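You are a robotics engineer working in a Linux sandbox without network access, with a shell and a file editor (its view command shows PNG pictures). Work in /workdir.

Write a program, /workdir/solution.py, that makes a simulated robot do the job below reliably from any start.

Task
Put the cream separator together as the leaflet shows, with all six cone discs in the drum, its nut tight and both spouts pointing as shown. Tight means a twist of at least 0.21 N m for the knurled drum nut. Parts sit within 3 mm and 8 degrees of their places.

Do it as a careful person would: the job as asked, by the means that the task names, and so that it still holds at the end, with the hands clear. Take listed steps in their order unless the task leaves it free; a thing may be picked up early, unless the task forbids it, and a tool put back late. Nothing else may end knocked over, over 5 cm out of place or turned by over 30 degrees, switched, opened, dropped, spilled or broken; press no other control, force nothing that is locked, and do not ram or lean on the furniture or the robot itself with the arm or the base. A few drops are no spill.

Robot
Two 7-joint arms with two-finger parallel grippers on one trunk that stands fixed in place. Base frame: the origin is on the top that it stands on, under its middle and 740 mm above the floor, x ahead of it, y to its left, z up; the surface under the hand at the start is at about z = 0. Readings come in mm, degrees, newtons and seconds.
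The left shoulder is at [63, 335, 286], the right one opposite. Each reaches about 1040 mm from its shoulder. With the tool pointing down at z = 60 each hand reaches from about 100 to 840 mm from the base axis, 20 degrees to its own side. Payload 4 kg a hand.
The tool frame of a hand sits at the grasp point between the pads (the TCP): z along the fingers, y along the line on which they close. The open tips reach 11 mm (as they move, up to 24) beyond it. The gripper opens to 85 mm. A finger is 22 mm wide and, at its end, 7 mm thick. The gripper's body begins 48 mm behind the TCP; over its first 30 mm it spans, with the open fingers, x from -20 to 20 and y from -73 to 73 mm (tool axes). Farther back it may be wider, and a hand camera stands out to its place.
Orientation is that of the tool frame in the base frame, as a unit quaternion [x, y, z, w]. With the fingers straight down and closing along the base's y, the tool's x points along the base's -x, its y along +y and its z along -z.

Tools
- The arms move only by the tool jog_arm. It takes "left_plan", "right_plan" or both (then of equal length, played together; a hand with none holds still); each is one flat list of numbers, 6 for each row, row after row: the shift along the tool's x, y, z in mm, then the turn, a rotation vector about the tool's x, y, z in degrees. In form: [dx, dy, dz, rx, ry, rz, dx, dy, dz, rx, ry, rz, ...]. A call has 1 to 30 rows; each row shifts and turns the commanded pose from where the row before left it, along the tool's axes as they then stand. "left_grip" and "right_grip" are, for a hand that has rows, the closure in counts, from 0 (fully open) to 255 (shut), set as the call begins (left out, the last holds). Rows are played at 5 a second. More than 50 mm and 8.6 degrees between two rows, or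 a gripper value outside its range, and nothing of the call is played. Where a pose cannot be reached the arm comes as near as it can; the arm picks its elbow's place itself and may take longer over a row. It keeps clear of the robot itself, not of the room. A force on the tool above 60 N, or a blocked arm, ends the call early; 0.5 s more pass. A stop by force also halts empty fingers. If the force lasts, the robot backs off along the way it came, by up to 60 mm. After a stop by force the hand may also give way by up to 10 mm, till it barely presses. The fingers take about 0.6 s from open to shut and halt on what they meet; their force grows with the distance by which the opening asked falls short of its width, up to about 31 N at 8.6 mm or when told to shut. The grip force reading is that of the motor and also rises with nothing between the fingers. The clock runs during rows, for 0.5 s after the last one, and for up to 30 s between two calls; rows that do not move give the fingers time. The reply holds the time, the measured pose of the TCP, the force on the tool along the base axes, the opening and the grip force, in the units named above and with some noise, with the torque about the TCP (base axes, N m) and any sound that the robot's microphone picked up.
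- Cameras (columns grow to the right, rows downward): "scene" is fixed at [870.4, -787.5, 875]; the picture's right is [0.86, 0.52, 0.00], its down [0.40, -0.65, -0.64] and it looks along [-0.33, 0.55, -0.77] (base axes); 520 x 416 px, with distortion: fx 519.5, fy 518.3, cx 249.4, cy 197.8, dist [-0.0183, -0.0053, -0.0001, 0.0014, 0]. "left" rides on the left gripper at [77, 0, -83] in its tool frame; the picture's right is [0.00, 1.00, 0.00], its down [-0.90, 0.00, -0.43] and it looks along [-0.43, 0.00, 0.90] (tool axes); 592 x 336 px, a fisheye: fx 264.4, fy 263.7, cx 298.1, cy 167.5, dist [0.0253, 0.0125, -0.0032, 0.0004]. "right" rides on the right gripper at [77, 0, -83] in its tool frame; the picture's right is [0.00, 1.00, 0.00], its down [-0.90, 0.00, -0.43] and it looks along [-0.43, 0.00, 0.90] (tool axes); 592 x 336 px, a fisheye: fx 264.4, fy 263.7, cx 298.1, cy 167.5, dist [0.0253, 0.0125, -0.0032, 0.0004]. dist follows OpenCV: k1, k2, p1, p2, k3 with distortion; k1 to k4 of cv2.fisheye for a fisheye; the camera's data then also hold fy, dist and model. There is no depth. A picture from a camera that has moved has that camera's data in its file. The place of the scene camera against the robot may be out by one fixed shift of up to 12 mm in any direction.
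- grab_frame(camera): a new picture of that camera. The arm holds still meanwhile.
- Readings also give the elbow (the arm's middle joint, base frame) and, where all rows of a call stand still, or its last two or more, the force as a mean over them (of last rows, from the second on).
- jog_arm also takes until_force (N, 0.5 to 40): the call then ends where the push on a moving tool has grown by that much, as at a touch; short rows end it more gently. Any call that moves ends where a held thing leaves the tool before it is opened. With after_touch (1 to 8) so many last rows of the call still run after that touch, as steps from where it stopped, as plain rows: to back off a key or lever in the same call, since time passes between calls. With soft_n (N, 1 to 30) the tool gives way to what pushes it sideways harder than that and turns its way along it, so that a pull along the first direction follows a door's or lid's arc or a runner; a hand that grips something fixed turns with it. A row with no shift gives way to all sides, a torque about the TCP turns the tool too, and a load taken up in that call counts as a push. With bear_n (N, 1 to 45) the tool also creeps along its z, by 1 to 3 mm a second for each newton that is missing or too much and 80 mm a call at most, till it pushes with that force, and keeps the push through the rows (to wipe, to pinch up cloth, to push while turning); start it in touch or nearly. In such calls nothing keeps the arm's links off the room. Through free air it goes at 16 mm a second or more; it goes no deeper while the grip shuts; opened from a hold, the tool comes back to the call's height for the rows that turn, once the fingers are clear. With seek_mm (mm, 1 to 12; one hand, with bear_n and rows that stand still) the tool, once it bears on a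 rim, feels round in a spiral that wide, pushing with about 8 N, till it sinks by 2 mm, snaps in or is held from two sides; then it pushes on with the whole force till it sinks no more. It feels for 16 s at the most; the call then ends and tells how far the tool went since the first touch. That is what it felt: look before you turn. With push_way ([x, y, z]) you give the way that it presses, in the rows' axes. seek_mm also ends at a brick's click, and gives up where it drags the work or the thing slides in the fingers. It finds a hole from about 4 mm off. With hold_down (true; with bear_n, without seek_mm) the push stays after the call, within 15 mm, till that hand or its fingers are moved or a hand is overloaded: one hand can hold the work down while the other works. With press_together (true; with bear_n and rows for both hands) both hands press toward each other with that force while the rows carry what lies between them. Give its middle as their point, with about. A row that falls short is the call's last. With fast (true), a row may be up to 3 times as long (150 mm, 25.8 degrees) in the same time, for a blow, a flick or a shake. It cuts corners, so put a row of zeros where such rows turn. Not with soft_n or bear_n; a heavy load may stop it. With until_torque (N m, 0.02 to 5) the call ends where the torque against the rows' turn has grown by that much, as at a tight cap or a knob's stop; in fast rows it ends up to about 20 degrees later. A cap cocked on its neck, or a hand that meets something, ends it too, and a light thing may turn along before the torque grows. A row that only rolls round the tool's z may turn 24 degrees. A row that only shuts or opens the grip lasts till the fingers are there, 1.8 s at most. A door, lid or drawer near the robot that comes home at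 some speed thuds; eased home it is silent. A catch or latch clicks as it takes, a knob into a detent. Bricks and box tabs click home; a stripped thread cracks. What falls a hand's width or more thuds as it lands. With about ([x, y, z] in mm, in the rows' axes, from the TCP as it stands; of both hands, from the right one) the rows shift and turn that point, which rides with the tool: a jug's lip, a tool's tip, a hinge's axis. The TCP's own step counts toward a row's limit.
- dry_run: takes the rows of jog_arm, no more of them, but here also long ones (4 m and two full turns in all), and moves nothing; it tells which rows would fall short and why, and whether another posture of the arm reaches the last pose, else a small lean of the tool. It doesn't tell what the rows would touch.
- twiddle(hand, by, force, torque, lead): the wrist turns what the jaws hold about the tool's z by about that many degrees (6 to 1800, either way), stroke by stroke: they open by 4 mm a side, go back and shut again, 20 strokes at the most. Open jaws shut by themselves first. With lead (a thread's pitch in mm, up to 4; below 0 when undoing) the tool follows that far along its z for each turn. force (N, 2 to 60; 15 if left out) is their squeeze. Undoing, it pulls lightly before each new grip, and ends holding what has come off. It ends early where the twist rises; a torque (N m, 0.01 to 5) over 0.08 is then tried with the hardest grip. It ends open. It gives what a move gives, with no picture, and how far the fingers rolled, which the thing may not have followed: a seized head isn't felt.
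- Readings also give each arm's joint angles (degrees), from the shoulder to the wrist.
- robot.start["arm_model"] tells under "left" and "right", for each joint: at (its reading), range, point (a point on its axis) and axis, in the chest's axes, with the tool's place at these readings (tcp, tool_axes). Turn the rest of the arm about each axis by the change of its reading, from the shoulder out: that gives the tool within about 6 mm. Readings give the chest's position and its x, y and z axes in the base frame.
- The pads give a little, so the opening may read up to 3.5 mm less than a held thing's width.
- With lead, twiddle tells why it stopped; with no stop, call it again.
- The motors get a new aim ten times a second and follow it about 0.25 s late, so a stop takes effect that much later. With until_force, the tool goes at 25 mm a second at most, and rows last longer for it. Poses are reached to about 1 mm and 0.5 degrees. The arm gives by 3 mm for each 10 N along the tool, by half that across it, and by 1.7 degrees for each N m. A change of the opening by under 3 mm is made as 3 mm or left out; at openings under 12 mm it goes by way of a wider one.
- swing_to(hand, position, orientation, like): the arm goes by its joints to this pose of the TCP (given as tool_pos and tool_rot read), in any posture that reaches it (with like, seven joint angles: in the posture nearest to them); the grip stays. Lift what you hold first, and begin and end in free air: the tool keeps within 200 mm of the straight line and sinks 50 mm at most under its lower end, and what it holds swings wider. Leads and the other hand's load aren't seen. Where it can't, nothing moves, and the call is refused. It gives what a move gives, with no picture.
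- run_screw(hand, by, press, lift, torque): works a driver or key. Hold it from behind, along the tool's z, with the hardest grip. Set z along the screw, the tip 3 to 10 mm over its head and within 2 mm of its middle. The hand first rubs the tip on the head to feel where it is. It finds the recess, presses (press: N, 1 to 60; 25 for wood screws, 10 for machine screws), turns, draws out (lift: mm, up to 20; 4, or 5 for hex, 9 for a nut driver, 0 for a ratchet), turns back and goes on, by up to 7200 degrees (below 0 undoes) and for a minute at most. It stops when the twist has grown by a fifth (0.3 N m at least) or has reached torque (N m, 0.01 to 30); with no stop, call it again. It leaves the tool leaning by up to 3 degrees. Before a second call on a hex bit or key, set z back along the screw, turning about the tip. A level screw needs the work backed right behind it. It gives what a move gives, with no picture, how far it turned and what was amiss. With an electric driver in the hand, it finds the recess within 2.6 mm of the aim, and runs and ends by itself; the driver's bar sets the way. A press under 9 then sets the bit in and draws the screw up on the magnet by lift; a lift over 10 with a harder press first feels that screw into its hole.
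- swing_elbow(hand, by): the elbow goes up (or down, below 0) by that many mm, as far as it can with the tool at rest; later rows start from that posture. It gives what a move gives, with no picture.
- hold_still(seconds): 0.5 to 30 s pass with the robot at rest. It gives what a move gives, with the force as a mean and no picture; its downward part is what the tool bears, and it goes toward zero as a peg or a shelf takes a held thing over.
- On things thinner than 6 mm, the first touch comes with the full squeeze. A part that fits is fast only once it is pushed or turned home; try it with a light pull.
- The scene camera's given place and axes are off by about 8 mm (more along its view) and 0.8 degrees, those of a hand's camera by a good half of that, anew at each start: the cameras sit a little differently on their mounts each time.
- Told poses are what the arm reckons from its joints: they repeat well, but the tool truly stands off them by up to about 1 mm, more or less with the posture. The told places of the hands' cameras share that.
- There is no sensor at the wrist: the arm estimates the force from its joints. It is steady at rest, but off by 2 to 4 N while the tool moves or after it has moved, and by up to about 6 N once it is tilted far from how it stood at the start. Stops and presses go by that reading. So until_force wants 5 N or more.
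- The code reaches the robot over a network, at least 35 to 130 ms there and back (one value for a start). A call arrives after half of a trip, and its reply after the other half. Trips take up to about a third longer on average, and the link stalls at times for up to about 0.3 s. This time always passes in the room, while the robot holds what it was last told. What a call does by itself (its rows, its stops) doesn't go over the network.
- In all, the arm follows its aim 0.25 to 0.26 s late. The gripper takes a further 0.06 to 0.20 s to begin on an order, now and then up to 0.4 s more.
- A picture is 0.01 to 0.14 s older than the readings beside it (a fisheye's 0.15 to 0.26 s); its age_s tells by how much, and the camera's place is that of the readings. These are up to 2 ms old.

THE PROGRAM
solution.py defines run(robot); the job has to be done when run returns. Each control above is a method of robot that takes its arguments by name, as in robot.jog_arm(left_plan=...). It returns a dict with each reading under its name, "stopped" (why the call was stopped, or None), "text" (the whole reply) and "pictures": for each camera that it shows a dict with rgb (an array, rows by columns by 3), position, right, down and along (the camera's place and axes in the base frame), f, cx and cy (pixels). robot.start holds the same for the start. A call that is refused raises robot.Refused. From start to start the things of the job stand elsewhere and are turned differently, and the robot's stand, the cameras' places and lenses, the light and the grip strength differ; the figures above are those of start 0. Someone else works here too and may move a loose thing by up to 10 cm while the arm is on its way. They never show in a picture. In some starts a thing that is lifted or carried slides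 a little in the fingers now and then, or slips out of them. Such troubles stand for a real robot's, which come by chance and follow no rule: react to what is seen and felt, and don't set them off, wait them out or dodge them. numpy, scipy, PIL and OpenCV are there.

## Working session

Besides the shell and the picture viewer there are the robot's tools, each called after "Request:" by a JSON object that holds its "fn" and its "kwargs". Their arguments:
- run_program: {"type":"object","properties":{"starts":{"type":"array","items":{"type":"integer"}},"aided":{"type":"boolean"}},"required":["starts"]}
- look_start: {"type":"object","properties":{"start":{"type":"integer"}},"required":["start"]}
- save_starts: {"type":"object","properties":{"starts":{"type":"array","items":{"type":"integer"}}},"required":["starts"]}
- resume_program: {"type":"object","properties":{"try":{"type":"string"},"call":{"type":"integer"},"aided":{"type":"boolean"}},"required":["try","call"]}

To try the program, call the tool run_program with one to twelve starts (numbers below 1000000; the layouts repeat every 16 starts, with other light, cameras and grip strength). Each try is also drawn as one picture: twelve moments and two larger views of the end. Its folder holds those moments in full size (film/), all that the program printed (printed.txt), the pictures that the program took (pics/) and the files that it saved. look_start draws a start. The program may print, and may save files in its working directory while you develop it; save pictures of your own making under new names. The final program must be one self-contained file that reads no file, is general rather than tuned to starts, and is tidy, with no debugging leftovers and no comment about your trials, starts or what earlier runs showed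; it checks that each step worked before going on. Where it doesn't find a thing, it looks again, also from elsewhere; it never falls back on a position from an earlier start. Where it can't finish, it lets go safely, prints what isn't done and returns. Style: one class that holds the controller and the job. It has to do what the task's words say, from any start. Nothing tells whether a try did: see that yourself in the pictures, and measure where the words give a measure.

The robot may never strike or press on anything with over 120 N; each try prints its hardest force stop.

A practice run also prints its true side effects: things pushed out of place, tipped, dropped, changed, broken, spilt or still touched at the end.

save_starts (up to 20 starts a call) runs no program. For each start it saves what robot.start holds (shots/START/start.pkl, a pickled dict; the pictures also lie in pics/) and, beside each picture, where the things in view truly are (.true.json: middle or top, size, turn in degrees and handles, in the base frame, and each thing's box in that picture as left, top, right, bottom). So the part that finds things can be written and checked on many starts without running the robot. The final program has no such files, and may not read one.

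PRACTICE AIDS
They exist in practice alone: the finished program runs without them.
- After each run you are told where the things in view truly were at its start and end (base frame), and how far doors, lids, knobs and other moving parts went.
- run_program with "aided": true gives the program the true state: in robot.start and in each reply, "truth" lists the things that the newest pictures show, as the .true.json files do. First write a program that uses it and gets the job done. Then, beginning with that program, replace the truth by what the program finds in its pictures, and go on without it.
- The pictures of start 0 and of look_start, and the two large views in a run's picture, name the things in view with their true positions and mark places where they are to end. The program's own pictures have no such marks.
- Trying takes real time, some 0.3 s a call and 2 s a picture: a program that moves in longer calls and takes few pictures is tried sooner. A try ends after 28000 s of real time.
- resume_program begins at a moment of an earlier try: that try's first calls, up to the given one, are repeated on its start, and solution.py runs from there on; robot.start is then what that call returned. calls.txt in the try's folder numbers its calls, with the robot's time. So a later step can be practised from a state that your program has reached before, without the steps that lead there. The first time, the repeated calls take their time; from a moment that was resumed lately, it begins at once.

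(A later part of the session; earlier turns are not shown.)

```bash
cd /workdir/dev; cat p3_vision.py p3b_search.py
```

```text
# ---------------------------------------------------------------------------------- pictures

def project(view, points):
    local = apply(inverse(view.pose), points)
    k = view.distortion
    if view.fisheye:
        radius = norm(local[..., :2]) + 1e-9
        angle = np.arctan2(radius, local[..., 2])
        scale = angle * np.polyval([*k[::-1], 1], np.minimum(angle, 1.5) ** 2) / radius
    else:
        scale = 1 / np.maximum(local[..., 2], 1)
        squared = np.minimum((local[..., :2] ** 2).sum(-1) * scale ** 2, 1)
        scale = scale * np.polyval([k[4], k[1], k[0], 1], squared)
    return local[..., :2] * scale[..., None] * view.focal + view.centre


def in_picture(view, pixels, margin=3):
    rows, columns = view.image.shape[:2]
    x, y = pixels[..., 0], pixels[..., 1]
    within = (x >= margin) & (y >= margin) & (x < columns - margin) & (y < rows - margin)
    return within & (norm(pixels - view.centre) < 290 - margin)


def sample(image, pixels):
    """The image's values at an array of pixels with two leading dimensions."""
    return cv2.remap(image, pixels.astype(np.float32), None, cv2.INTER_LINEAR,
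                     borderMode=cv2.BORDER_REPLICATE)


def edge_strength(view, pixels, normals):
    """How clear an edge runs across the normals at these pixels: its contrast and 0 to 1."""
    gx, gy = (sample(gradient, pixels) for gradient in view.gradients)
    nx, ny = normals.T.astype(np.float32)[:, :, None, None]
    across = norm(gx * nx + gy * ny)
    excess = np.maximum(across - norm(gx * ny - gy * nx), 0) ** 2
    return across, excess / (excess + 6 ** 2)


def traced(view, shape, pose, others=()):
    """The visible outline: its points, their pixels, and the outline's normals in the picture."""
    points, directions = outline(shape, pose, view.pose[:3, 3], [*others, *view.hand_bodies])
    pixels = project(view, points)
    tangents = project(view, points + directions * 0.5) - pixels
    keep = in_picture(view, pixels)
    return points[keep], pixels[keep], unit(tangents[keep])[:, ::-1] * (1, -1)


def edges_near(view, shape, pose, reach, others=()):
    """For each outline point, the edges within reach pixels to either side of it."""
    points, pixels, normals = traced(view, shape, pose, others)
    if not len(points):
        return None
    steps = np.arange(-reach - 0.5, reach + 0.6, 0.5)
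    contrast, strength = edge_strength(view, pixels[:, None] + steps[:, None] * normals[:, None],
                                       normals)
    left, middle, right = contrast[:, :-2], contrast[:, 1:-1], contrast[:, 2:]
    peak = (middle > left) & (middle >= right)
    offsets = steps[1:-1] + peak * 0.25 * (right - left) / np.maximum(2 * middle - left - right, 1e-6)
    moved = project(view, points[:, None] + 0.1 * np.eye(3)) - pixels[:, None]
    return SimpleNamespace(points=points, offsets=offsets, strength=strength[:, 1:-1] * peak,
                           slope=10 * (moved * normals[:, None]).sum(2))


def motion_rows(edges, frame):
    """How each point's offset follows a small shift along a frame's axes and a turn about them."""
    turning = np.radians(np.cross(edges.points - frame[:3, 3], edges.slope))
    return np.hstack([edges.slope @ frame[:3, :3], turning @ frame[:3, :3]])


def motion(step):
    return shift(step[:3]) @ turn(step[3:6])


def align(rows, edges, reach, spread, wanted):
    """The step that lays the outline on its edges, drawn toward wanted within spread."""
    offsets = np.vstack([e.offsets for e in edges])
    strength = np.vstack([e.strength for e in edges])
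    prior = np.diag(1 / np.square(spread))
    step = np.zeros(rows.shape[1])
    for width in np.geomspace(max(reach / 2, 0.7), 0.7, 8):
        miss = offsets - (rows @ step)[:, None]
        weights = strength * np.exp(-0.5 * (miss / width) ** 2)
        total = weights.sum(1)
        aim = (weights * offsets).sum(1) / (total + 1e-9)
        weighted = rows.T * total / (total + 0.3) / (2 + width) ** 2
        step = np.linalg.solve(weighted @ rows + prior, weighted @ aim + prior @ wanted)
    support = (strength * np.exp(-0.5 * (offsets - (rows @ step)[:, None]) ** 2 / 0.8 ** 2)).max(1)
    return step, support


def refine(views, shape, pose, spread, others=(), reaches=(5, 3, 2), frame=None):
    """The pose that fits the views best, and the share of its outline that lies on edges.

    spread tells how far it is likely to be off: along the frame's x, y, z and about them.
    """
    frame = shift(apply(pose, shape[0].middle)) if frame is None else frame
    within, moved, score = inverse(frame) @ pose, np.zeros(6), 0.0
    for reach in reaches:
        edges = [e for e in (edges_near(v, shape, pose, reach, others) for v in views) if e]
        if sum(len(e.points) for e in edges) < 15:
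            return pose, 0.0
        rows = np.vstack([motion_rows(e, frame @ shift(moved[:3])) for e in edges])
        step, support = align(rows, edges, reach, spread, -moved)
        moved += step
        pose, score = frame @ motion(moved) @ within, support.mean()
    return pose, score


def slide(views, shape, pose, offsets, others=()):
    """How well the outline lies on edges when it is shifted by each of the offsets."""
    total, count = np.zeros(len(offsets)), 0
    for view in views:
        points, _, normals = traced(view, shape, pose, others)
        every = max(1, len(points) // 120)
        points, normals = points[::every], normals[::every]
        if len(points):
            pixels = project(view, points[:, None] + offsets)
            total += (edge_strength(view, pixels, normals)[1] * in_picture(view, pixels)).sum(0)
            count += len(points)
    return total / max(count, 30)


CAMERA_PITCH = 25.5
MOUNT = shift(77, 0, -83) @ turn(-Y * CAMERA_PITCH) @ turn(Z * 90)


def make_view(picture, camera_pose, tool=None, opening=85):
    image = cv2.GaussianBlur(picture['rgb'].astype(np.float32), (0, 0), 0.7)
    return SimpleNamespace(
        wood=np.median(tones(image[60:190:4, 120:470:4]), axis=(0, 1)),
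        image=image, pose=camera_pose, tool=tool, opening=opening,
        gradients=[cv2.Sobel(image, -1, dx, 1 - dx, scale=1 / 8) for dx in (1, 0)],
        focal=np.array([picture['f'], picture['fy']]), centre=np.array([picture['cx'], picture['cy']]),
        distortion=np.array(picture['dist']), fisheye=picture['model'] == 'fisheye',
        hand_bodies=[] if tool is None else fingers(tool, opening) + fingers(tool, opening, KNUCKLE))


def told_pose(picture):
    pose = shift(picture['position'])
    axes = np.array([picture['right'], picture['down'], picture['along']]).T
    pose[:3, :3] = Rotation.from_matrix(axes).as_matrix()
    return pose



def without_hand(view):
    return SimpleNamespace(**{**vars(view), 'hand_bodies': []})


def mount_from_pads(views):
    """The hand camera's mount, roughly: the finger pads are at known places in the tool."""
    offsets = grid((9, 0.75), (9, 0.75), (20, 2))
    scores = sum(slide([without_hand(view)], *pad, offsets @ view.pose[:3, :3].T)
                 for view in views for pad in fingers(view.tool, view.opening))
    return MOUNT @ shift(-offsets[scores.argmax()])


def calibrate(views, stand, mount):
    """The hand camera's mount and the stand's pose, from views at several wrist angles."""
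    spread = (3, 3, 6, 0.35, 0.35, 0.2, 20, 20, 0.3, 0.03, 0.03, 10)
    height = stand[2, 3]
    for reach in (5, 3, 2, 2):
        rows, edges = [], []
        for view in views:
            view.pose = view.tool @ mount
            sights = [(without_hand(view), *pad, 0) for pad in fingers(view.tool, view.opening)]
            for source, shape, pose, loose in [*sights, (view, SHAPES['stand'], stand, 1)]:
                found = edges_near(source, shape, pose, reach)
                if found:
                    edges.append(found)
                    rows.append(np.hstack([-motion_rows(found, view.pose),
                                           loose * motion_rows(found, stand)]))
        off = inverse(mount) @ MOUNT
        wanted = np.r_[off[:3, 3], rotation_vector(off), 0, 0, height - stand[2, 3], 0, 0, 0]
        step, _ = align(np.vstack(rows), edges, reach, spread, wanted)
        mount, stand = mount @ motion(step[:6]), stand @ motion(step[6:])
    return mount, stand

# ---------------------------------------------------------------------------------- searching

DIRECTIONS = 8
PAINTS = ('red', 'blue', 'yellow', 'black', 'pale')
FLAT, TIPPED = (4, 4, 0.3, 0.03, 0.03, 5), (4, 4, 1.5, 3, 3, 5)
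CELL, MAP_CORNER, MAP_SIZE = 2, np.array([130, -760]), (340, 710)


def cells_of(points):
    return tuple(np.clip((points[:, :2] - MAP_CORNER) / CELL + 0.5, 0,
                         np.subtract(MAP_SIZE, 1)).astype(int).T)


def height_map(bodies, margin):
    """The height of the bodies over the table top, each grown sideways by the margin."""
    heights = np.zeros(MAP_SIZE, np.float32)
    for shape, pose in bodies:
        points = apply(pose, skin_of(shape))
        np.maximum.at(heights, cells_of(points), points[:, 2])
    size = 2 * round(margin / CELL) + 1
    return cv2.dilate(heights, cv2.getStructuringElement(cv2.MORPH_ELLIPSE, (size, size)))


def headroom(heights, tool, points):
    """How far the points, which ride with the tool, stay above everything beneath them."""
    points = apply(tool, points)
    return (points[:, 2] - heights[cells_of(points)]).min()


def tones(image):
    """Redness, blueness and brightness on a scale that the exposure only shifts."""
    red, green, blue = np.moveaxis(np.log(image + 8), -1, 0)
    return np.stack([red - green, blue - green, (red + green + blue) / 3], -1)


def paint_shares(view, colours):
    """How much these colours look like each of the paints, against the wood round them."""
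    red, blue, bright = np.moveaxis(tones(colours) - view.wood, -1, 0)
    shares = [np.minimum(red - 0.08, blue + red + 0.05 - 0.15) / 0.15,
              np.minimum(blue - 0.15, -red - 0.1) / 0.1,
              np.minimum((-blue - 0.08) / 0.15, (0.15 - red) / 0.1),
              np.minimum((-bright - 0.45) / 0.4, (0.4 - np.abs(red)) / 0.2),
              np.minimum(blue - 0.04, 0.02 - red) / 0.07 * (bright > -0.1) * (red > -0.2)]
    return np.clip(shares, 0, 1)


def open_pixels(view, bodies):
    """Which pixels show neither the camera's own hand nor one of the bodies."""
    mask = np.ones(view.image.shape[:2], np.uint8)
    for group, margin in ((view.hand_bodies, 11), (bodies, 5)):
        for shape, pose in group:
            for piece in shape:
                pixels = project(view, apply(pose, skin_of([piece])[::3])).astype(np.int32)
                cv2.fillConvexPoly(mask, cv2.convexHull(pixels), 0)
        mask = cv2.erode(mask, np.ones((margin, margin), np.uint8))
    return mask


def layers_of(views, bodies):
    """A function that gives, for a height, maps of the edges and paints that would lie there.

    The bodies are known already, and are left out.
    """
    xs, ys = (corner + CELL * np.arange(size) for corner, size in zip(MAP_CORNER, MAP_SIZE))
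    masks = [open_pixels(view, bodies) for view in views]
    angles = np.arange(DIRECTIONS)[:, None, None] * np.float32(2 * np.pi / DIRECTIONS)

    @functools.cache
    def layer(height):
        total = np.zeros((DIRECTIONS + len(PAINTS), len(xs), len(ys)), np.float32)
        weights = np.full(total.shape[1:], 0.01, np.float32)
        for view, mask in zip(views, masks):
            near = slice(*np.searchsorted(ys, view.pose[1, 3] + np.array([-330, 330])))
            if near.stop - near.start < 3:
                continue
            points = np.stack(np.meshgrid(xs, ys[near], [height], indexing='ij'), -1)[:, :, 0]
            pixels = project(view, points)
            weight = unit(view.pose[:3, 3] - points)[..., 2] ** 4
            weight *= in_picture(view, pixels) * sample(mask, pixels)
            plan = sample(view.image, pixels)
            gx, gy = (cv2.Sobel(plan, -1, 1 - k, k, scale=1 / 8) for k in (1, 0))
            xx, yy, xy = ((a * b).sum(2) for a, b in ((gx, gx), (gy, gy), (gx, gy)))
            across = np.sqrt(np.abs((xx + yy) / 2 + (xx - yy) / 2 * np.cos(angles) + xy * np.sin(angles)))
            excess = np.maximum(across - np.roll(across, DIRECTIONS // 2, axis=0), 0) ** 2
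            edges = [e - cv2.blur(e, (11, 11)) for e in excess / (excess + 8 ** 2)]
            total[:, :, near] += weight * np.concatenate([edges, paint_shares(view, plan)])
            weights[:, near] += weight
        return (total / weights * 100).astype(np.int8)

    return layer


def painted(shape, pose, eye, others=()):
    """Points on a shape's coloured faces that the eye sees, and the numbers of their paints."""
    points, paints = [np.zeros((0, 3))], []
    for piece in shape:
        if piece.paint in PAINTS:
            spots, normals = surface(piece, pose, 150)
            spots = spots[(unit(eye - spots) * normals).sum(1) > 0.3]
            points.append(spots[~hidden(spots, eye, [(shape, pose), *others])][:25])
            paints += [PAINTS.index(piece.paint)] * len(points[-1])
    return np.vstack(points), np.array(paints, int)


def candidates(layer, shape, attitudes, free, count=8):
    """The likeliest poses of a shape in the free cells of the map.

    Each attitude is a pose at the origin and the yaws by which it is tried.
    """
    rows, columns = MAP_SIZE
    best, which, poses = np.full(MAP_SIZE, -1, np.float32), np.zeros(MAP_SIZE, int), []
    for rest, yaws in attitudes:
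        eye = apply(rest, shape[0].middle) + 3000 * Z
        edges, directions = (
            np.vstack([a[::len(a) // 70 + 1] for a in arrays])
            for arrays in zip(*(outline([piece], rest, eye, [(shape, rest)]) for piece in shape)))
        spots, paints = painted(shape, rest, eye)
        for yaw in yaws:
            normals = np.round((bearing(directions.T) + yaw + 90) / 180 * DIRECTIONS).astype(int)
            score = np.zeros(MAP_SIZE, np.float32)
            for points, maps, weight in ((edges, normals % DIRECTIONS, 1),
                                         (spots, paints + DIRECTIONS, 0.2)):
                total = np.zeros(MAP_SIZE, np.int16)
                cells = np.round(apply(turn(Z * yaw), points) / (CELL, CELL, 5)).astype(int)
                for (i, j, level), k in zip(cells, maps):
                    part = layer(5 * level)[k, max(i, 0):rows + min(i, 0), max(j, 0):columns + min(j, 0)]
                    total[max(-i, 0):rows - max(i, 0), max(-j, 0):columns - max(j, 0)] += part
                score += total * np.float32(weight / max(len(points), 1))
            which[score > best] = len(poses)
            best = np.maximum(best, score)
            poses.append(turn(Z * yaw) @ rest)
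    best[~free] = -1
    for _ in range(count):
        row, column = (int(c) for c in np.unravel_index(best.argmax(), MAP_SIZE))
        yield shift(*(MAP_CORNER + (row * CELL, column * CELL)), 0) @ poses[which[row, column]]
        cv2.circle(best, (column, row), 10, -1, -1)


def paint_match(views, shape, pose, others=()):
    """The share of a shape's coloured faces that show their paint in the views."""
    shares = []
    for view in views:
        points, paints = painted(shape, pose, view.pose[:3, 3], [*others, *view.hand_bodies])
        pixels = project(view, points)
        seen = in_picture(view, pixels)
        if seen.any():
            colours = sample(view.image, pixels[None, seen])[0]
            shares += list(paint_shares(view, colours)[paints[seen], np.arange(seen.sum())])
    return np.mean(shares) if shares else 0.0


def own_up(pose):
    """The direction of that axis of a thing which points upward."""
    axis = np.abs(pose[2, :3]).argmax()
    return pose[:3, axis] * np.sign(pose[2, axis])


def resting(kind, pose, floor=0):
    return raised(pose, floor - apply(pose, skin_of(SHAPES[kind]))[:, 2].min())


def attitudes(kind):
    """The ways in which a thing may stand on the table or on a board, as candidates wants them."""
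    level, all_round = np.eye(4), range(0, 360, 6)
    if kind in FIXTURES:
        return [(level, all_round if kind == 'stand' else np.arange(-15, 15.1, 1.5))]
    if kind == 'crank' or 'spout' in kind:
        return [(resting(kind, turn(X * 90 * (kind == 'crank')), floor), all_round) for floor in (0, 10)]
    skin = skin_of(SHAPES[kind])
    foot = np.hypot(*skin[skin[:, 2] < 0.1, :2].T).max()
    tilts = np.degrees(np.arcsin(np.minimum(10 / foot / np.array([2.6, 1.8, 1.25]), 0.55)))
    return [*((resting(kind, level, floor), [0]) for floor in (0, 10)),
            *((resting(kind, turn(Y * tilt)), range(0, 360, 45)) for tilt in tilts)]


def rests(shape, pose, ground):
    """The ways in which a shape can rest about there: as given, level, or over a board's edge."""
    skin = skin_of(shape)
    pivot = apply(pose, skin.mean(0))

    def lowered(attitude):
        return raised(attitude, -headroom(ground, attitude, skin))

    level = lowered(turn(swing(own_up(pose), Z), pivot) @ pose)
    found = [pose] + [level] * bool(np.abs(level - pose).max() > 0.6 or is_tipped(pose))
    points = apply(level, skin)
    borne = points[:, 2] < ground[cells_of(points)] + 6
    if points[:, 2].min() > 0.5 and not ground[cells_of(points)].all():
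        away = unit((pivot - points[borne].mean(0)) * (1, 1, 0))
        for tilt in range(2, 40, 2):
            tipped = lowered(turn(np.cross(Z, away) * tilt, pivot) @ level)
            if apply(tipped, skin)[:, 2].min() < 0.5:
                return [*found, tipped]
    return found


def is_tipped(pose):
    return angle_between(own_up(pose), Z) > 1


def nearest_views(views, pose, count=2):
    return sorted(views, key=lambda view: norm((view.pose - pose)[:2, 3]))[:count]


def other_attitudes(views, kind, guess, others):
    """The three likeliest poses of a thing about where a guess has it, in whatever attitude."""
    shape, offsets = SHAPES[kind], grid((15, 1.5), (15, 1.5), (0, 1))
    middle = skin_of(shape).mean(0)
    poses = [turn(Z * yaw) @ rest for rest, yaws in attitudes(kind) for yaw in yaws]
    poses = [shift((apply(guess, middle) - apply(pose, middle)) * (1, 1, 0)) @ pose for pose in poses]
    poses = sorted(poses, key=lambda pose: norm(rotation_vector(inverse(guess) @ pose)))[:26]
    scores = np.array([slide(nearest_views(views, guess), shape, pose, offsets, others) for pose in poses])
    return [shift(offsets[scores[k].argmax()]) @ poses[k] for k in np.argsort(-scores.max(1))[:3]]


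def best_of(*fits):
    return max(fits, key=lambda fit: fit[1])


def ranked(fits):
    return sorted(fits, key=lambda fit: -fit[1])


def rated(views, shape, pose, spread, others, reaches=(4, 3, 2)):
    """The refined pose, and a score that counts its paints as well as its edges."""
    pose, score = refine(views, shape, pose, spread, others, reaches)
    return pose, score + 0.2 * paint_match(views, shape, pose, others)


def best_fit(views, kind, guesses, ground, others):
    """The pose near one of the guesses in which a thing fits the views best, and its score."""
    shape, fits = SHAPES[kind], []
    for guess in guesses:
        nearest = nearest_views(views, guess)
        for pose in [guess] if kind in FIXTURES else rests(shape, guess, ground):
            tipped = is_tipped(pose)
            pose, score = rated(nearest, shape, pose, TIPPED if tipped else FLAT, others)
            if tipped:
                beneath = ground[cells_of(apply(pose, skin_of(shape) * 1.15))]
                score -= 0.03 if np.ptp(beneath) > 5 else 0.1
            fits.append((pose, score))
    return best_of(*fits)


def nudged(views, shape, pose, others, offsets, turns=((0, 0, 0),), about=None, toll=0):
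    """The best of the poses that one of the turns and one of the offsets give.

    about: the point about which it turns, if not its origin. toll: what each mm of offset costs.
    """
    poses = [turn(vector, pose[:3, 3] if about is None else about) @ pose for vector in turns]
    scores = np.array([slide(views, shape, turned, offsets, others) for turned in poses])
    which, where = np.unravel_index((scores - toll * norm(offsets)).argmax(), scores.shape)
    return shift(offsets[where]) @ poses[which]


def aimed(views, kind, pose, others):
    """A spout's pose, turned about its axis so that its pipe fits best, and how well that shows."""
    body, piece = SHAPES[kind]
    others, near = [([body], pose), *others], grid((1.5, 0.75), (1.5, 0.75), (0, 1))

    def merit(turned):
        return (slide(views, [piece], turned, near, others).max()
                + paint_match(views, [piece], turned, others))

    pose = max((pose @ turn(Z * yaw) for yaw in range(0, 360, 3)), key=merit)
    pose, score = refine(views, [piece], pose, (0.1, 0.1, 0.5, 0.1, 0.1, 3), others, (4, 3, 2), pose)
    share = paint_match(views, [piece], pose, others)
    return pose, score + 0.2 * share if share > 0.18 else share
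```

```bash
cd /workdir/dev; cat p3c_fallen.py p4_arm.py
```

```text
# ---------------------------------------------------------------------------------- fallen parts

TILTS_AT_REST = {'crank': (90, -90), 'drum bottom': (0, 30, 108), 'sealing ring': (0, 22),
                 'cone disc': (0, 35, 126, 150, 180), 'drum hood': (0, 90, 126, 180),
                 'drum nut': (0, 90), 'float': (0, 20, 134), 'milk tank': (0, 20, 61, 180),
                 'tap': (85,)}
REVERSIBLE = ('sealing ring', 'drum nut')
ANYHOW = (5, 5, 4, 10, 10, 10)


def main_body(kind):
    """A part's shape without a pipe, if it has one."""
    return SHAPES[kind][:1] if 'spout' in kind else SHAPES[kind]


def middle_of(kind, pose):
    return apply(pose, skin_of(main_body(kind)).mean(0))


def fallen_attitudes(kind):
    """The ways in which a part may lie after a fall, as candidates wants them."""
    spacing = 6 if kind in ('crank', 'drum bottom', 'tap') else 15
    centred = shift(-middle_of(kind, np.eye(4)))
    return [(resting(kind, turn(X * tilt) @ centred, floor), range(0, 360, spacing if tilt % 180 else 360))
            for tilt in TILTS_AT_REST.get(kind, (0, 20, 90, 160, 180)) for floor in (0, 10)]


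def all_attitudes(kind):
    """Attitudes of a part whose axis points evenly in all directions."""
    if kind == 'crank':
        return [turn(Z * yaw) @ turn(X * side) for side in (90, -90) for yaw in range(0, 360, 6)]
    heights = np.linspace(1, -1, 200)[:101 if kind in REVERSIBLE else None]
    return [turn(swing(Z, np.sqrt(1 - z * z) * heading(137.5 * k) + z * Z)) for k, z in enumerate(heights)]


def softened(view):
    gradients = [1.8 * cv2.GaussianBlur(gradient, (0, 0), 1.5) for gradient in view.gradients]
    return SimpleNamespace(**{**vars(view), 'gradients': gradients})


def rough_poses(views, kind, place, extent, supports):
    """For each attitude, where a part fits best near a place when it lies on one of the height maps."""
    shape, views, fits = main_body(kind), [softened(view) for view in views], []
    skin = np.random.default_rng(0).permutation(skin_of(shape))[:250]
    across = grid(*[(extent, 2 if extent < 15 else 3)] * 2, (0, 1))
    for attitude in all_attitudes(kind):
        pose = shift(place * (1, 1, 0)) @ attitude @ shift(-skin.mean(0))
        points = (apply(pose, skin) + across[:, None]).reshape(-1, 3)
        lifts = [(heights[cells_of(points)] - points[:, 2]).reshape(len(across), -1).max(1).round()
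                 for heights in supports]
        offsets = np.unique(np.vstack([across + np.outer(lift, Z) for lift in lifts]), axis=0)
        level = Z * np.median(offsets[:, 2])
        scores = slide(views, shape, shift(level) @ pose, offsets - level)
        fits.append((shift(offsets[scores.argmax()]) @ pose, scores.max()))
    return [pose for pose, _ in ranked(fits)]


def credibility(views, shape, pose, others):
    """From 0, for a pose that the views don't cover or that is a known twin's, to 1."""
    for other, place in others:
        least = 2.3 if place[2, 3] > 100 else 10
        if other is shape and norm((pose - place)[:3, 3]) < least:
            return 0
    shares = [len(traced(view, shape, pose, others)[0]) / len(outline(shape, pose, view.pose[:3, 3])[0])
              for view in views]
    return min(1.7 * np.mean(shares), 1)


def showing_through(views, shape, pose, others):
    """How clearly the outlines of known bodies show where a part in this pose would cover them."""
    strengths = [np.zeros(40)]
    for view, (other, place) in itertools.product(views, others):
        if norm((place - pose)[:2, 3]) < 150:
            edges = edges_near(view, other, place, 1, [body for body in others if body[1] is not place])
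            if edges:
                covered = hidden(edges.points, view.pose[:3, 3], [(shape, pose)])
                strengths.append(edges.strength.max(1)[covered])
    return np.concatenate(strengths).mean()


def fit_anyhow(views, kind, place, extent, supports, others):
    """The pose near a place, in whatever attitude, in which a part fits the views best, and its score."""
    def fitted(shape, poses, reaches):
        skin, fits = skin_of(shape)[::3], []
        for pose in poses:
            pose, score = rated(views, shape, pose, ANYHOW, others, reaches)
            sunk = -max(headroom(heights, pose, skin) for heights in supports)
            fits.append((pose, score * credibility(views, shape, pose, others) - 0.04 * max(sunk - 2.5, 0)))
        return ranked(fits)

    body = main_body(kind)
    flip = turn(X * 180, Z * skin_of(body)[:, 2].max() / 2)
    fits = fitted(body, rough_poses(views, kind, place, extent, supports)[:24], (6, 4, 3))
    poses = [pose for pose, _ in fits[:4]]
    fits = fitted(body, poses + [pose @ flip for pose in poses[:2]], (4, 3, 2))
    if 'spout' in kind:
        fits = fitted(SHAPES[kind], [aimed(views[:2], kind, pose, others)[0] for pose, _ in fits], (3, 2))
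    pose, score = fits[0]
    return pose @ flip if kind in REVERSIBLE and pose[2, 2] < 0 else pose, score

# ---------------------------------------------------------------------------------- the arms

HANDS = ('right', 'left')
OTHER = {'right': 'left', 'left': 'right'}
SIDE = {'right': -1, 'left': 1}
SHOULDER = {hand: np.array([62, 335 * SIDE[hand], 286.0]) for hand in HANDS}
UPPER_ARM, FOREARM, HAND = 421, 314, 310
PARKED = {hand: shift(470, SIDE[hand] * 450, 300) @ pointing_down(0) for hand in HANDS}
PARKED_JOINTS = {hand: [-16 * SIDE[hand], 22, 0, 80, 0, 78, -16 * SIDE[hand]] for hand in HANDS}
FELL_SHORT = ('out of reach', 'would meet', 'was blocked', 'leant on')


def elbow_for(hand, tool):
    """The highest place of the elbow for a tool pose, and the wrist's place."""
    wrist = tool[:3, 3] - HAND * tool[:3, 2]
    span = wrist - SHOULDER[hand]
    length = norm(span)
    along = min((length ** 2 + UPPER_ARM ** 2 - FOREARM ** 2) / (2 * length), UPPER_ARM)
    upward = unit(Z - span * span[2] / length ** 2)
    return (SHOULDER[hand] + along * span / length + np.sqrt(UPPER_ARM ** 2 - along ** 2) * upward,
            wrist)


def slack(hand, tool):
    """How far the arm stays within its limits at a tool pose, roughly in degrees."""
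    elbow, wrist = elbow_for(hand, tool)
    length = norm(wrist - SHOULDER[hand])
    forearm = (wrist - elbow) @ tool[:3, :3]
    bend = angle_between(forearm, Z)
    twisted = abs(bearing(forearm)) if tool[2, 2] < -0.75 else 0
    from_trunk = max(wrist[0], abs(wrist[1]) - 100) - 170
    from_other_arm = min(SIDE[hand] * wrist[1], SIDE[hand] * tool[1, 3]) + 250
    return min(min(724 - length, length - 260, from_trunk, from_other_arm) / 2,
               113 - bend, bend - 12, 160 - twisted)


def twist(hand, tool):
    """How far the wrist is twisted. Under a hand that leans steeply, much twist lowers the elbow."""
    elbow, wrist = elbow_for(hand, tool)
    return abs(bearing((wrist - elbow) @ tool[:3, :3]))


def lean_of(tool):
    return angle_between(tool[:3, 2], -Z)


def outward(hand, place):
    """The bearing of a place from the shoulder: the yaw at which the wrist is least twisted."""
    return bearing(place - SHOULDER[hand])


def within_reach(hand, tool, limit):
    """The tool's pose, drawn toward the middle of the arm's range by up to limit if it lies beyond."""
    for _ in range(limit // 3):
        if slack(hand, tool) > 0:
            break
        toward = SHOULDER[hand] + 480 * heading(outward(hand, tool[:3, 3])) - tool[:3, 3]
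        tool = shift(3 * unit(toward * (1, 1, 0))) @ tool
    return tool


def straight_way(hand, start, goal, step):
    """Poses from start to goal, one for each row; the wrist turns the way round that it can."""
    def coordinates(tool):
        lean = swing(-Z, tool[:3, 2])
        middle = outward(hand, elbow_for(hand, tool)[1])
        yaw = bearing((turn(-lean) @ tool)[:3, 0])
        return np.r_[tool[:3, 3], lean, middle + wrap(yaw - middle)]

    first = coordinates(start)
    change = coordinates(goal) - first
    turning = norm(change[3:6]) + abs(change[6])
    count = max(1, int(np.ceil(max(norm(change[:3]) / step, turning / 8.2))))
    return [shift(c[:3]) @ turn(c[3:6]) @ pointing_down(c[6])
            for c in first + np.outer(np.arange(1, count + 1) / count, change)]


def way_over(hand, start, goal, heights, points):
    """Poses that lead the tool, and the points that ride with it, over a height map to the goal."""
    way = [start, *straight_way(hand, start, goal, 44)]
    needed = np.array([pose[2, 3] + 22 - headroom(heights, pose, points) for pose in way])
    needed = np.maximum(needed, np.maximum(np.r_[needed[1:], 0], np.r_[0, needed[:-1]]))
    needed = np.maximum(needed, [pose[2, 3] for pose in way])
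    levels = np.minimum(np.maximum.accumulate(needed), np.maximum.accumulate(needed[::-1])[::-1])
    way = [within_reach(hand, raised(pose, level - pose[2, 3]), 12) for pose, level in zip(way, levels)]
    return way[int(levels[0] < start[2, 3] + 1):] + [goal] * int(np.abs(way[-1] - goal).max() > 0.01)


def is_passable(hand, way):
    return all(slack(hand, pose) > -2 for pose in way)


def can_get_to(hand, tool, heights):
    """Whether an open hand can come to a pose from its parking place, and so go back too."""
    return is_passable(hand, way_over(hand, PARKED[hand], tool, heights, hand_points(85)))


def rows_along(poses):
    return [np.r_[change[:3, 3], rotation_vector(change)]
            for change in (inverse(a) @ b for a, b in zip(poses, poses[1:]))]


def rolls(angle):
    """Rows that turn the tool about its own axis."""
    count = int(abs(angle) // 20) + 1
    return [np.r_[0, 0, 0, 0, 0, angle / count]] * count


def arm_points(hand, tool):
    """Points along the underside of the upper arm and the forearm."""
    elbow, wrist = elbow_for(hand, tool)
    return np.vstack([np.linspace(SHOULDER[hand], elbow, 24)[4:], np.linspace(elbow, wrist, 12)]) - 58 * Z


def hand_boxes(opening):
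    """Boxes round one half of the hand, its camera and the wrist: two corners and a spacing of points."""
    tip, half = tip_reach(opening), opening / 2
    return [((-11, half, tip - 12), (11, half + 7, tip), 5),
            ((-14, half, tip - 30), (14, half + 15, tip - 12), 9),
            ((-20, half, -48), (20, half + 28, tip - 30), 13),
            ((-20, 0, -78), (20, 50 + 0.27 * opening, -48), 14),
            ((40, 0, -100), (92, 15, -66), 15),
            ((-40, 0, -100), (40, 40, -78), 16), ((-44, 0, -310), (44, 44, -140), 30)]


@functools.lru_cache(32)
def hand_points(opening):
    """Points all over the hand, in the tool's frame."""
    points = np.vstack([
        np.stack(np.meshgrid(*(np.linspace(a, b, int((b - a) / step) + 2) for a, b in zip(low, high))),
                 -1).reshape(-1, 3) for low, high, step in hand_boxes(opening)])
    return np.vstack([points, points * (1, -1, 1)])


def fouls(opening, points, margin=0):
    """Whether the hand, coming in along its fingers, meets one of these points in the tool's frame."""
    points = np.c_[points[:, 0], np.abs(points[:, 1]), points[:, 2]]
    return any(((points[:, :2] + margin > low[:2]).all(1) & (points - margin < high).all(1)).any()
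               for low, high, _ in hand_boxes(opening))


def hands_clash(between, held_width, openings):
    """Whether a hand that comes in and shuts meets the other one, which then opens and leaves.

    between: the pose of the hand that comes, in the other one's frame.
    """
    holding = apply(inverse(between), hand_points(held_width))
    come = apply(between, hand_points(min(openings)))
    return (any(fouls(opening, holding, 3) for opening in openings)
            or any(fouls(held_width + play, come, 3) for play in (0, 12)))
```

```bash
cd /workdir/dev; sed -n 1,420p p5_job.py
```

```text
# ---------------------------------------------------------------------------------- the job

def grip_of(width, tips, leans=(0,), wall=0, slant=0, spacing=15, to_seat=True, awkward=0, swivel=3,
            press=0, at=0):
    """A way to grip a part: the width between the fingers, and the height of their tips on it.

    leans: by how much the hand may lean. wall, slant: the radius and slope of a pinched wall.
    spacing: the angle between grasps. to_seat: whether the fingers have room at the seat.
    swivel: by how much a picture may find the part turned between the pads.
    press: by how much the tips may press on the top that the part lies on.
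    at: how far along the part's x the gripped piece stands.
    """
    return SimpleNamespace(**locals())


def rescue_grip(width, height, **more):
    """A grip from any side on a fallen part, at this height on it."""
    return grip_of(width, height, **{'leans': range(-170, 181, 10), 'to_seat': False, **more})


def step_of(kind, seat, entry, *grips, yaw=None, drop=0, proud=0, leeway=2.5):
    """One step of the leaflet.

    seat: the part's height on the stand. entry: how far above that it meets what guides it.
    yaw: its turn against the stand, if that matters. drop: how far above its seat it is let go.
    proud: how far above its seat it stays till it is screwed down.
    leeway: how far from its seat it may seem to be afterwards.
    """
    return SimpleNamespace(kind=kind, seat=shift(0, 0, seat) @ turn(Z * (yaw or 0)), entry=entry,
                           grips=grips, round=yaw is None, drop=drop, proud=proud, leeway=leeway, way=-Z)


LEANS = (0, 8, -8, 16, -16, 24, -24)
LEAFLET = [
    SimpleNamespace(kind='crank', seat=shift(50, 0, 74.4) @ turn(Y * 90), entry=32,
                    grips=[grip_of(7.9, 21, (28, 22, 34))], round=False, drop=0, proud=0, leeway=2.5, way=-X),
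    step_of('drum bottom', 111.7, 12, grip_of(16, 57, LEANS)),
    step_of('sealing ring', 127.7, 68, grip_of(56, -8, spacing=30), grip_of(56, -4, awkward=8),
            grip_of(56, -0.5, awkward=16, press=2.5), drop=9.5),
    *(step_of('cone disc', 132 + 4.55 * k, 63 - 4.55 * k, grip_of(48, -3),
              grip_of(48, -1, awkward=16, press=3), drop=max(5 - 4 * k, 1.5), leeway=4) for k in range(6)),
    step_of('drum hood', 131.7, 63, grip_of(58.2, 10, LEANS[:5])),
    step_of('drum nut', 181, 14, grip_of(28.2, 2, (0, 11, -11, 22, -22, 33, -33), spacing=5), proud=8.1),
    step_of('skim milk spout', 99.6, 95, grip_of(79.4, 62.5),
            grip_of(8.9, 54, LEANS, wall=39.2, to_seat=False), yaw=230),
    step_of('cream spout', 161.6, 33, grip_of(8.9, 29, LEANS[:5], wall=39.2),
            grip_of(79.4, 36.5, awkward=8), yaw=310),
    step_of('float chamber', 197.6, 6, grip_of(8.9, 24, LEANS, wall=39.2), grip_of(79.4, 36.5, awkward=8)),
    step_of('float', 209.3, 31, grip_of(11.4, 15, LEANS)),
    step_of('milk tank', 233.6, 6, grip_of(5.5, 60, LEANS[:5], wall=69.4, slant=6.3)),
    step_of('tap', 245.3, 18, grip_of(21.6, 77, LEANS, swivel=0.1)),
]
BY_THE_SKIRT = rescue_grip(5, 3.5, wall=41.6)
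BY_THE_LIP, BY_BOTH_ENDS = rescue_grip(8.9, 35, wall=39.2), rescue_grip(41.6, 20.8, wall=31, slant=90)
RESCUE_GRIPS = {
    'crank': [rescue_grip(21.4, 54, at=54)],
    'drum bottom': [rescue_grip(58, 12), rescue_grip(16, 44)],
    'cone disc': [rescue_grip(48, 0.9)],
    'drum hood': [rescue_grip(58.2, 14)],
    'drum nut': [rescue_grip(28.2, 8, leans=range(-50, 51, 5), to_seat=True),
                 rescue_grip(28.2, 6, leans=range(-90, 91, 10))],
    'skim milk spout': [rescue_grip(67.6, 33.8, wall=31, slant=90), rescue_grip(8.9, 61, wall=39.2),
                        rescue_grip(5, 7, wall=41.6)],
    'cream spout': [BY_BOTH_ENDS, BY_THE_LIP, BY_THE_SKIRT],
    'float chamber': [BY_BOTH_ENDS, BY_THE_LIP, BY_THE_SKIRT],
    'float': [rescue_grip(44, 6.5), rescue_grip(11.4, 21)],
    'milk tank': [rescue_grip(5.5, 75, wall=71.1, slant=6.3), BY_THE_SKIRT],
    'tap': [rescue_grip(9.4, 52), rescue_grip(9.4, 36), rescue_grip(21.6, 84)],
}
LOOSE_PARTS = ('skim milk spout', 'cream spout', 'milk tank', 'float chamber', 'crank', 'float',
               'drum hood', 'drum bottom', 'drum nut')
TOURS = [[*(('left', 610, y, 0) for y in (80, 250, 420)),
          *(('right', 610, y, 0) for y in (-600, -430, -260, -90))],
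         [('right', 500, -200, -90), ('right', 500, -330, 90), ('right', 500, -520, 90),
          ('left', 500, 150, 90), ('left', 500, 330, -90)]]
DOUBTFUL, SURE, CLEAR = 0.3, 0.46, 0.6
TOLL = 0.007
NUT_PITCH, NUT_STROKE, NUT_TORQUE = 1.5, 260, 0.3
NO_WAY = -100
DRAG = 60
TAP_ROCKS = 4
STEEPEST = 50
MEETING = np.array([420, 0, 450])
SECOND_AIMS = np.array([(0, 0), (0, 0), (1.3, 0), (-1.3, 0), (0, 1.1), (0, -1.1),
                        (1.8, 1.5), (-1.8, -1.5), (1.8, -1.5), (-1.8, 1.5)])


def crank_grasp(lean):
    """The tool's pose in the crank's frame for a pinch of its arm, close to the hub."""
    lying = shift(0, 0, 20.9) @ turn(Z * 180) @ turn(X * 90)
    corner = shift(-23.5, 0, -5) @ pointing_down(0) @ turn(-Y * lean)
    return lying @ corner @ shift(-11, 0, -tip_reach(7.9))


def grasps(step):
    """The ways to hold a part that stands: each a grip, the tool's pose and the direction from
    which the hand comes, both in the part's frame, and how awkward it is."""
    for grip in step.grips:
        behind = shift(0, 0, -tip_reach(grip.width))
        for lean in grip.leans:
            if step.kind == 'crank':
                yield grip, crank_grasp(lean), Y, abs(lean - grip.leans[0])
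                continue
            aside = np.sign(lean) * min(abs(lean) / 3, 4)
            tips = grip.tips + (11 - abs(aside)) * np.sin(np.radians(abs(lean)))
            for side, spin in itertools.product((-1, 1) if grip.wall else (0,), range(-165, 195, grip.spacing)):
                pipe_hidden, pipe_in_the_way = abs(spin) > 105, side and abs(spin + 90 * side) < 40
                if step.round or not (pipe_hidden or pipe_in_the_way):
                    place = turn(Z * spin) @ shift(0, side * grip.wall, tips) @ turn(-X * side * grip.slant)
                    grasp = place @ pointing_down(0) @ turn(Y * lean) @ shift(aside, 0, 0) @ behind
                    yield grip, grasp, Z, abs(lean) + grip.awkward


def rescue_grasps(kind, pose):
    """The ways to take a fallen part from above, just to get it off the table."""
    skin, spins = skin_of(SHAPES[kind])[::3], [turn(Z * spin) for spin in range(0, 360, 15)]
    for rank, grip in enumerate(RESCUE_GRIPS.get(kind, ())):
        for side, lean in itertools.product((-1, 1) if grip.wall else (0,), grip.leans):
            place = shift(0, side * grip.wall, grip.tips) @ turn(-X * side * grip.slant)
            place = place @ pointing_down(0) @ turn(Y * lean)
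            for spin, aside, depth in itertools.product(spins, (-5, 0, 5), (3, 7)):
                grasp = shift(grip.at, 0, 0) @ spin @ place @ shift(aside, 0, depth - tip_reach(grip.width))
                _, closing, along = (pose @ grasp)[2, :3]
                if along < -0.64 and abs(closing) < 0.3:
                    points = apply(inverse(grasp), skin)
                    if not any(fouls(min(grip.width + play, 85.3), points) for play in (3, 9, 18)):
                        askew = lean_of(pose @ grasp) / 3 + 10 * abs(closing) + abs(aside)
                        yield grip, grasp, -grasp[:3, 2], 30 + 6 * rank + askew - depth


def stood_back(hand, tool):
    """A tool pose, drawn back from a meeting of the hands and toward the hand's own side."""
    return shift(0, SIDE[hand] * 80, 0) @ tool @ shift(0, 0, -80)


def meeting_poses(kind, tools):
    """Poses of a part at which both hands, at these tool poses on it, come from their own sides."""
    across = tools['right'][:3, 2] - tools['left'][:3, 2]
    centred = turn(swing(unit(across), Y)) @ shift(-(tools['right'] + tools['left'])[:3, 3] / 2)
    weight_at = middle_of(kind, np.eye(4))
    for roll, pitch in itertools.product((0, 20, -20), range(0, 360, 15)):
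        pose = shift(MEETING) @ turn(X * roll) @ turn(Y * pitch) @ centred
        hands = [(hand, pose @ tool) for hand, tool in tools.items()]
        if all(tool[2, 2] < 0.1 for _, tool in hands):
            ease = min(min(slack(hand, tool), slack(hand, stood_back(hand, tool)),
                           (115 - twist(hand, tool)) / 2, 20) for hand, tool in hands)
            lever = sum(abs(np.cross(apply(pose, weight_at) - tool[:3, 3], Z) @ tool[:3, 1])
                        for _, tool in hands)
            if ease > 0:
                yield pose, ease - lever / 8 - abs(roll) / 10


def ways_to_leave(load):
    """Attitudes in which a held part can be left on the table, and whether it is meant to lie so.

    Where the hand can't lean far enough for that, the part is left to topple.
    """
    meant = turn(X * 90 * (load.kind == 'crank'))
    lean = swing(-Z, (meant @ inverse(load.held))[:3, 2])
    for limit in (45, 0):
        excess = max(norm(lean) - limit, 0)
        yield resting(load.kind, turn(-unit(lean) * excess) @ meant), not excess


def misfit(step, pose):
    """How far a part, in the stand's frame, is from its seat in mm; 1.6 degrees count as one."""
    skin, off = skin_of(SHAPES[step.kind]), inverse(step.seat) @ pose
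    middle = (skin.min(0) + skin.max(0)) / 2
    angle = tilt_of(off) if step.round else norm(rotation_vector(off))
    return max(norm(apply(off, middle) - middle), angle / 1.6)


class Assembler:
    """Drives both arms and puts the separator together."""

    def __init__(self, robot):
        self.robot, self.state = robot, robot.start
        self.mount = dict.fromkeys(HANDS, MOUNT)
        self.hand = 'left'
        self.stand = None
        self.things = []
        self.fitted = []
        self.load = None
        self.released = None
        self.lost = None
        self.tried = []

    # ------------------------------------------------------------------ what is known

    def tool(self, hand=None):
        hand = hand or self.hand
        pose = shift(self.state[f'{hand}_tool_pos'])
        pose[:3, :3] = Rotation.from_quat(self.state[f'{hand}_tool_rot']).as_matrix()
        return pose

    def opening(self):
        return self.state[f'{self.hand}_opening']

    def sag(self):
        """How far the elbow is below its highest place."""
        return elbow_for(self.hand, self.tool())[0][2] - self.state[f'{self.hand}_elbow'][2]

    def holds(self, grip):
        return max(grip.width - 5, 1.2) < self.opening() < grip.width + (4.5 if grip.wall else 2.5)

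    def carries(self):
        return self.holds(self.load.grip) and not self.load.gone

    def known(self, kind):
        return next((thing for thing in self.things if thing.kind == kind), None)

    def remember(self, kind, pose):
        self.things.append(SimpleNamespace(kind=kind, pose=pose, fallen=False))

    def forget(self, thing):
        self.things = [other for other in self.things if other is not thing]

    def lose(self, pose, release=None):
        """Notes about where the current part was lost, and how it would be held on its seat."""
        self.lost, self.released = SimpleNamespace(place=pose[:3, 3], release=release), None

    def machine(self):
        """The stand and the parts that are on it, as bodies."""
        if self.stand is None:
            return []
        return [(SHAPES['stand'], self.stand),
                *((SHAPES[part.kind], self.stand @ part.seat) for part in self.fitted)]

    def bodies(self, but=None, without=()):
        return self.machine() + [(SHAPES[thing.kind], thing.pose) for thing in self.things
                                 if thing is not but and thing.kind not in without]

    def ground(self):
        """The height map of the flat tops that a part can stand on."""
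        tops = [(SHAPES[thing.kind], thing.pose) for thing in self.things if thing.kind in BOARDS]
        tops += [(shape[:1], pose) for shape, pose in self.machine()[:1]]
        return cv2.morphologyEx(height_map(tops, 0), cv2.MORPH_CLOSE, np.ones((3, 3)))

    def heap(self):
        """The height map of all that a fallen part can lie on."""
        return height_map(self.bodies(without=['leaflet']), 0)

    # ------------------------------------------------------------------ moving

    def play(self, rows, opening=None, **options):
        """Plays the rows; tells whether they ran to their end."""
        if opening is not None:
            options[f'{self.hand}_grip'] = int(np.clip(round((85.3 - opening) / 0.3345), 0, 255))
        for first in range(0, len(rows), 30):
            options[f'{self.hand}_plan'] = np.ravel(rows[first:first + 30]).tolist()
            self.state = self.robot.jog_arm(**options)
            if self.load and 'left the tool' in (self.state['stopped'] or ''):
                self.load.gone = True
            if self.state['stopped'] or any(words in self.state['text'] for words in FELL_SHORT):
                return False
        return True

    def move(self, *goals, step=45, rest=0, **options):
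        poses = [self.tool()]
        for goal in goals:
            poses += straight_way(self.hand, poses[-1], goal, step)
        return self.play(rows_along(poses) + [np.zeros(6)] * rest, **options)

    def settle(self, goal):
        for _ in range(2):
            change = inverse(self.tool()) @ goal
            if norm(change[:3, 3]) < 0.7 and norm(rotation_vector(change)) < 0.6:
                break
            self.move(goal, step=20, rest=1)

    def push(self, goal, way, force):
        """Goes toward the goal till something resists; tells how far it stays short."""
        self.move(goal, step=5, until_force=force)
        return (goal - self.tool())[:3, 3] @ way

    def bear_down(self, force, rows, **options):
        return self.play(rows, bear_n=force, push_way=(-Z @ self.tool()[:3, :3]).tolist(), **options)

    def set_fingers(self, opening):
        self.play([np.zeros(6)], opening)

    def travel(self, goal, opening=None):
        """Takes the tool and its load to the goal, over everything on the way."""
        points = hand_points(self.opening())
        if opening is not None:
            points = np.vstack([points, hand_points(opening)])
        if self.load:
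            points = np.vstack([points, apply(self.load.held, skin_of(SHAPES[self.load.kind])[::5])])
        hand, heights = self.hand, height_map(self.bodies(), 16)
        way = way_over(hand, self.tool(), goal, heights, points)
        if not is_passable(hand, way):
            round_about = way_over(hand, self.tool(), PARKED[hand], heights, points)
            round_about += way_over(hand, PARKED[hand], goal, heights, points)
            way = round_about if is_passable(hand, round_about) else way
        if not self.move(*way, step=49, rest=1, opening=opening):
            raise RuntimeError(f'the {self.load.kind} left the fingers' if self.load and self.load.gone
                               else f'the {hand} arm was stopped on its way')
        if self.sag() > 35:
            self.state = self.robot.swing_elbow(hand=hand, by=self.sag())

    def is_parked(self):
        return SIDE[self.hand] * self.tool()[1, 3] > 400 and self.tool()[2, 3] > 280

    def park(self):
        if not self.is_parked():
            self.travel(PARKED[self.hand])

    def unfold(self):
        """Swings the arm to its parking place, into the elbow-up posture that all plans assume."""
        pose = PARKED[self.hand]
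        self.state = self.robot.swing_to(
            hand=self.hand, position=pose[:3, 3].tolist(), like=PARKED_JOINTS[self.hand],
            orientation=Rotation.from_matrix(pose[:3, :3]).as_quat().tolist())

    def use(self, hand):
        """Makes this the working hand, in a good posture and with the other one out of its way."""
        if hand != self.hand:
            self.park()
            self.hand = hand
        if self.sag() > 35 or self.state[f'{hand}_joint angles'][5] < 0:
            self.park()
            self.unfold()

    @contextlib.contextmanager
    def other_hand(self):
        """Lets the idle hand work for a while; the load stays where it is."""
        hand, load = self.hand, self.load
        self.hand, self.load = OTHER[hand], None
        try:
            yield
        finally:
            self.hand, self.load = hand, load

    # ------------------------------------------------------------------ seeing

    def look(self):
        picture = self.robot.grab_frame(camera=self.hand)['pictures'][self.hand]
        tool = told_pose(picture) @ inverse(MOUNT)
        tool[:3, 3] = self.tool()[:3, 3]
        view = make_view(picture, tool @ self.mount[self.hand], tool, self.opening())
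        view.hand = self.hand
        return view

    def view_from(self, hand, tool):
        """A view from about this pose: higher or nearer where the things or the reach ask for it."""
        self.use(hand)
        heights, points = height_map(self.bodies(), 20), hand_points(85)
        for _ in range(30):
            tool = raised(tool, max(25 - headroom(heights, tool, points), 0))
            if slack(hand, tool) > 0:
                self.travel(tool, 85.3)
                break
            tool = within_reach(hand, tool, 12)
        return self.look()

    def tour(self, stations):
        return [self.view_from(hand, shift(x, y, 300) @ pointing_down(yaw)) for hand, x, y, yaw in stations]

    def sightings(self, views, kind):
        """Where the views may show a thing, with the scores, the likeliest first."""
        free = np.ones(MAP_SIZE, bool)
        if kind not in FIXTURES:
            taken = height_map(self.bodies(without=['leaflet']), 6)
            free = cv2.morphologyEx(taken, cv2.MORPH_CLOSE, np.ones((9, 9))) <= 12
            free &= height_map([(SHAPES['leaflet'], self.known('leaflet').pose)], 14) == 0
        free[:60] = False
        ground, others, fits = self.ground(), self.bodies(without=BOARDS), []
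        for guess in candidates(layers_of(views, others), SHAPES[kind], attitudes(kind), free):
            guesses = [guess] if kind in FIXTURES else other_attitudes(views, kind, guess, others)
            fits.append(best_fit(views, kind, guesses, ground, others))
            if fits[-1][1] > CLEAR:
                break
        return ranked(fits)

    def views_round(self, place, height, turns, aside=0):
        """Views of a place from this height, at several turns of the wrist."""
        over = shift(*place[:2], height)
        hand = max(HANDS, key=lambda hand: min(slack(hand, over @ pointing_down(0)), 10)
                   + SIDE[hand] * (place[1] - self.stand[1, 3]) / 100)
        return [self.view_from(hand, over @ pointing_down(outward(hand, place) + turned) @ shift(aside, 0, 0))
                for turned in turns]

    def close_views(self, place):
        """Three views of a place from close by, from different sides on which little covers it."""
        heights, points, options = height_map(self.bodies(), 20), hand_points(85), []
        around, bodies = place + grid((15, 15), (15, 15), (0, 1)), self.bodies(without=BOARDS)
        leans = [0 * Z, *(lean * heading(way) for lean in (16, 32) for way in range(0, 360, 30))]
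        for hand, lean, turned in itertools.product(HANDS, leans, range(-120, 121, 30)):
            level = shift(place) @ turn(lean) @ pointing_down(outward(hand, place) + turned)
            for back in range(130, 300, 20):
                tool = level @ shift(0, 0, -back)
                if headroom(heights, tool, points) > 25:
                    if slack(hand, tool) > 0 and twist(hand, tool) < 150 - norm(lean):
                        eye = (tool @ MOUNT)[:3, 3]
                        merit = -60 * hidden(around, eye, bodies).mean() - norm(lean) / 3 - back / 4
                        options.append((merit, hand, tool, eye - place))
                    break
        views = []

        def worth(option):
            merit, hand, _, side = option
            apart = [angle_between(side, view.pose[:3, 3] - place) for view in views]
            return merit + min([32, *apart]) + 6 * (hand == self.hand)

        for _ in range(3):
            for _, hand, tool, _ in sorted(options, key=worth, reverse=True):
                if can_get_to(hand, tool, heights):
                    views.append(self.view_from(hand, tool))
                    break
        return views or self.views_round(place, 250, (-90, 0, 90))

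    def spot(self, views, kind):
        """The pose of a thing if the views show it; doubtful sightings get a closer look."""
        for pose, score in self.sightings(views, kind):
            if DOUBTFUL < score < 0.55 and kind not in FIXTURES:
                closer, others = self.views_round(pose[:3, 3], 150, (-45, 45)), self.bodies(without=BOARDS)
                guesses = [pose, *other_attitudes(closer, kind, pose, others)]
                pose, score = best_fit(closer, kind, guesses, self.ground(), others)
            if score > SURE:
```

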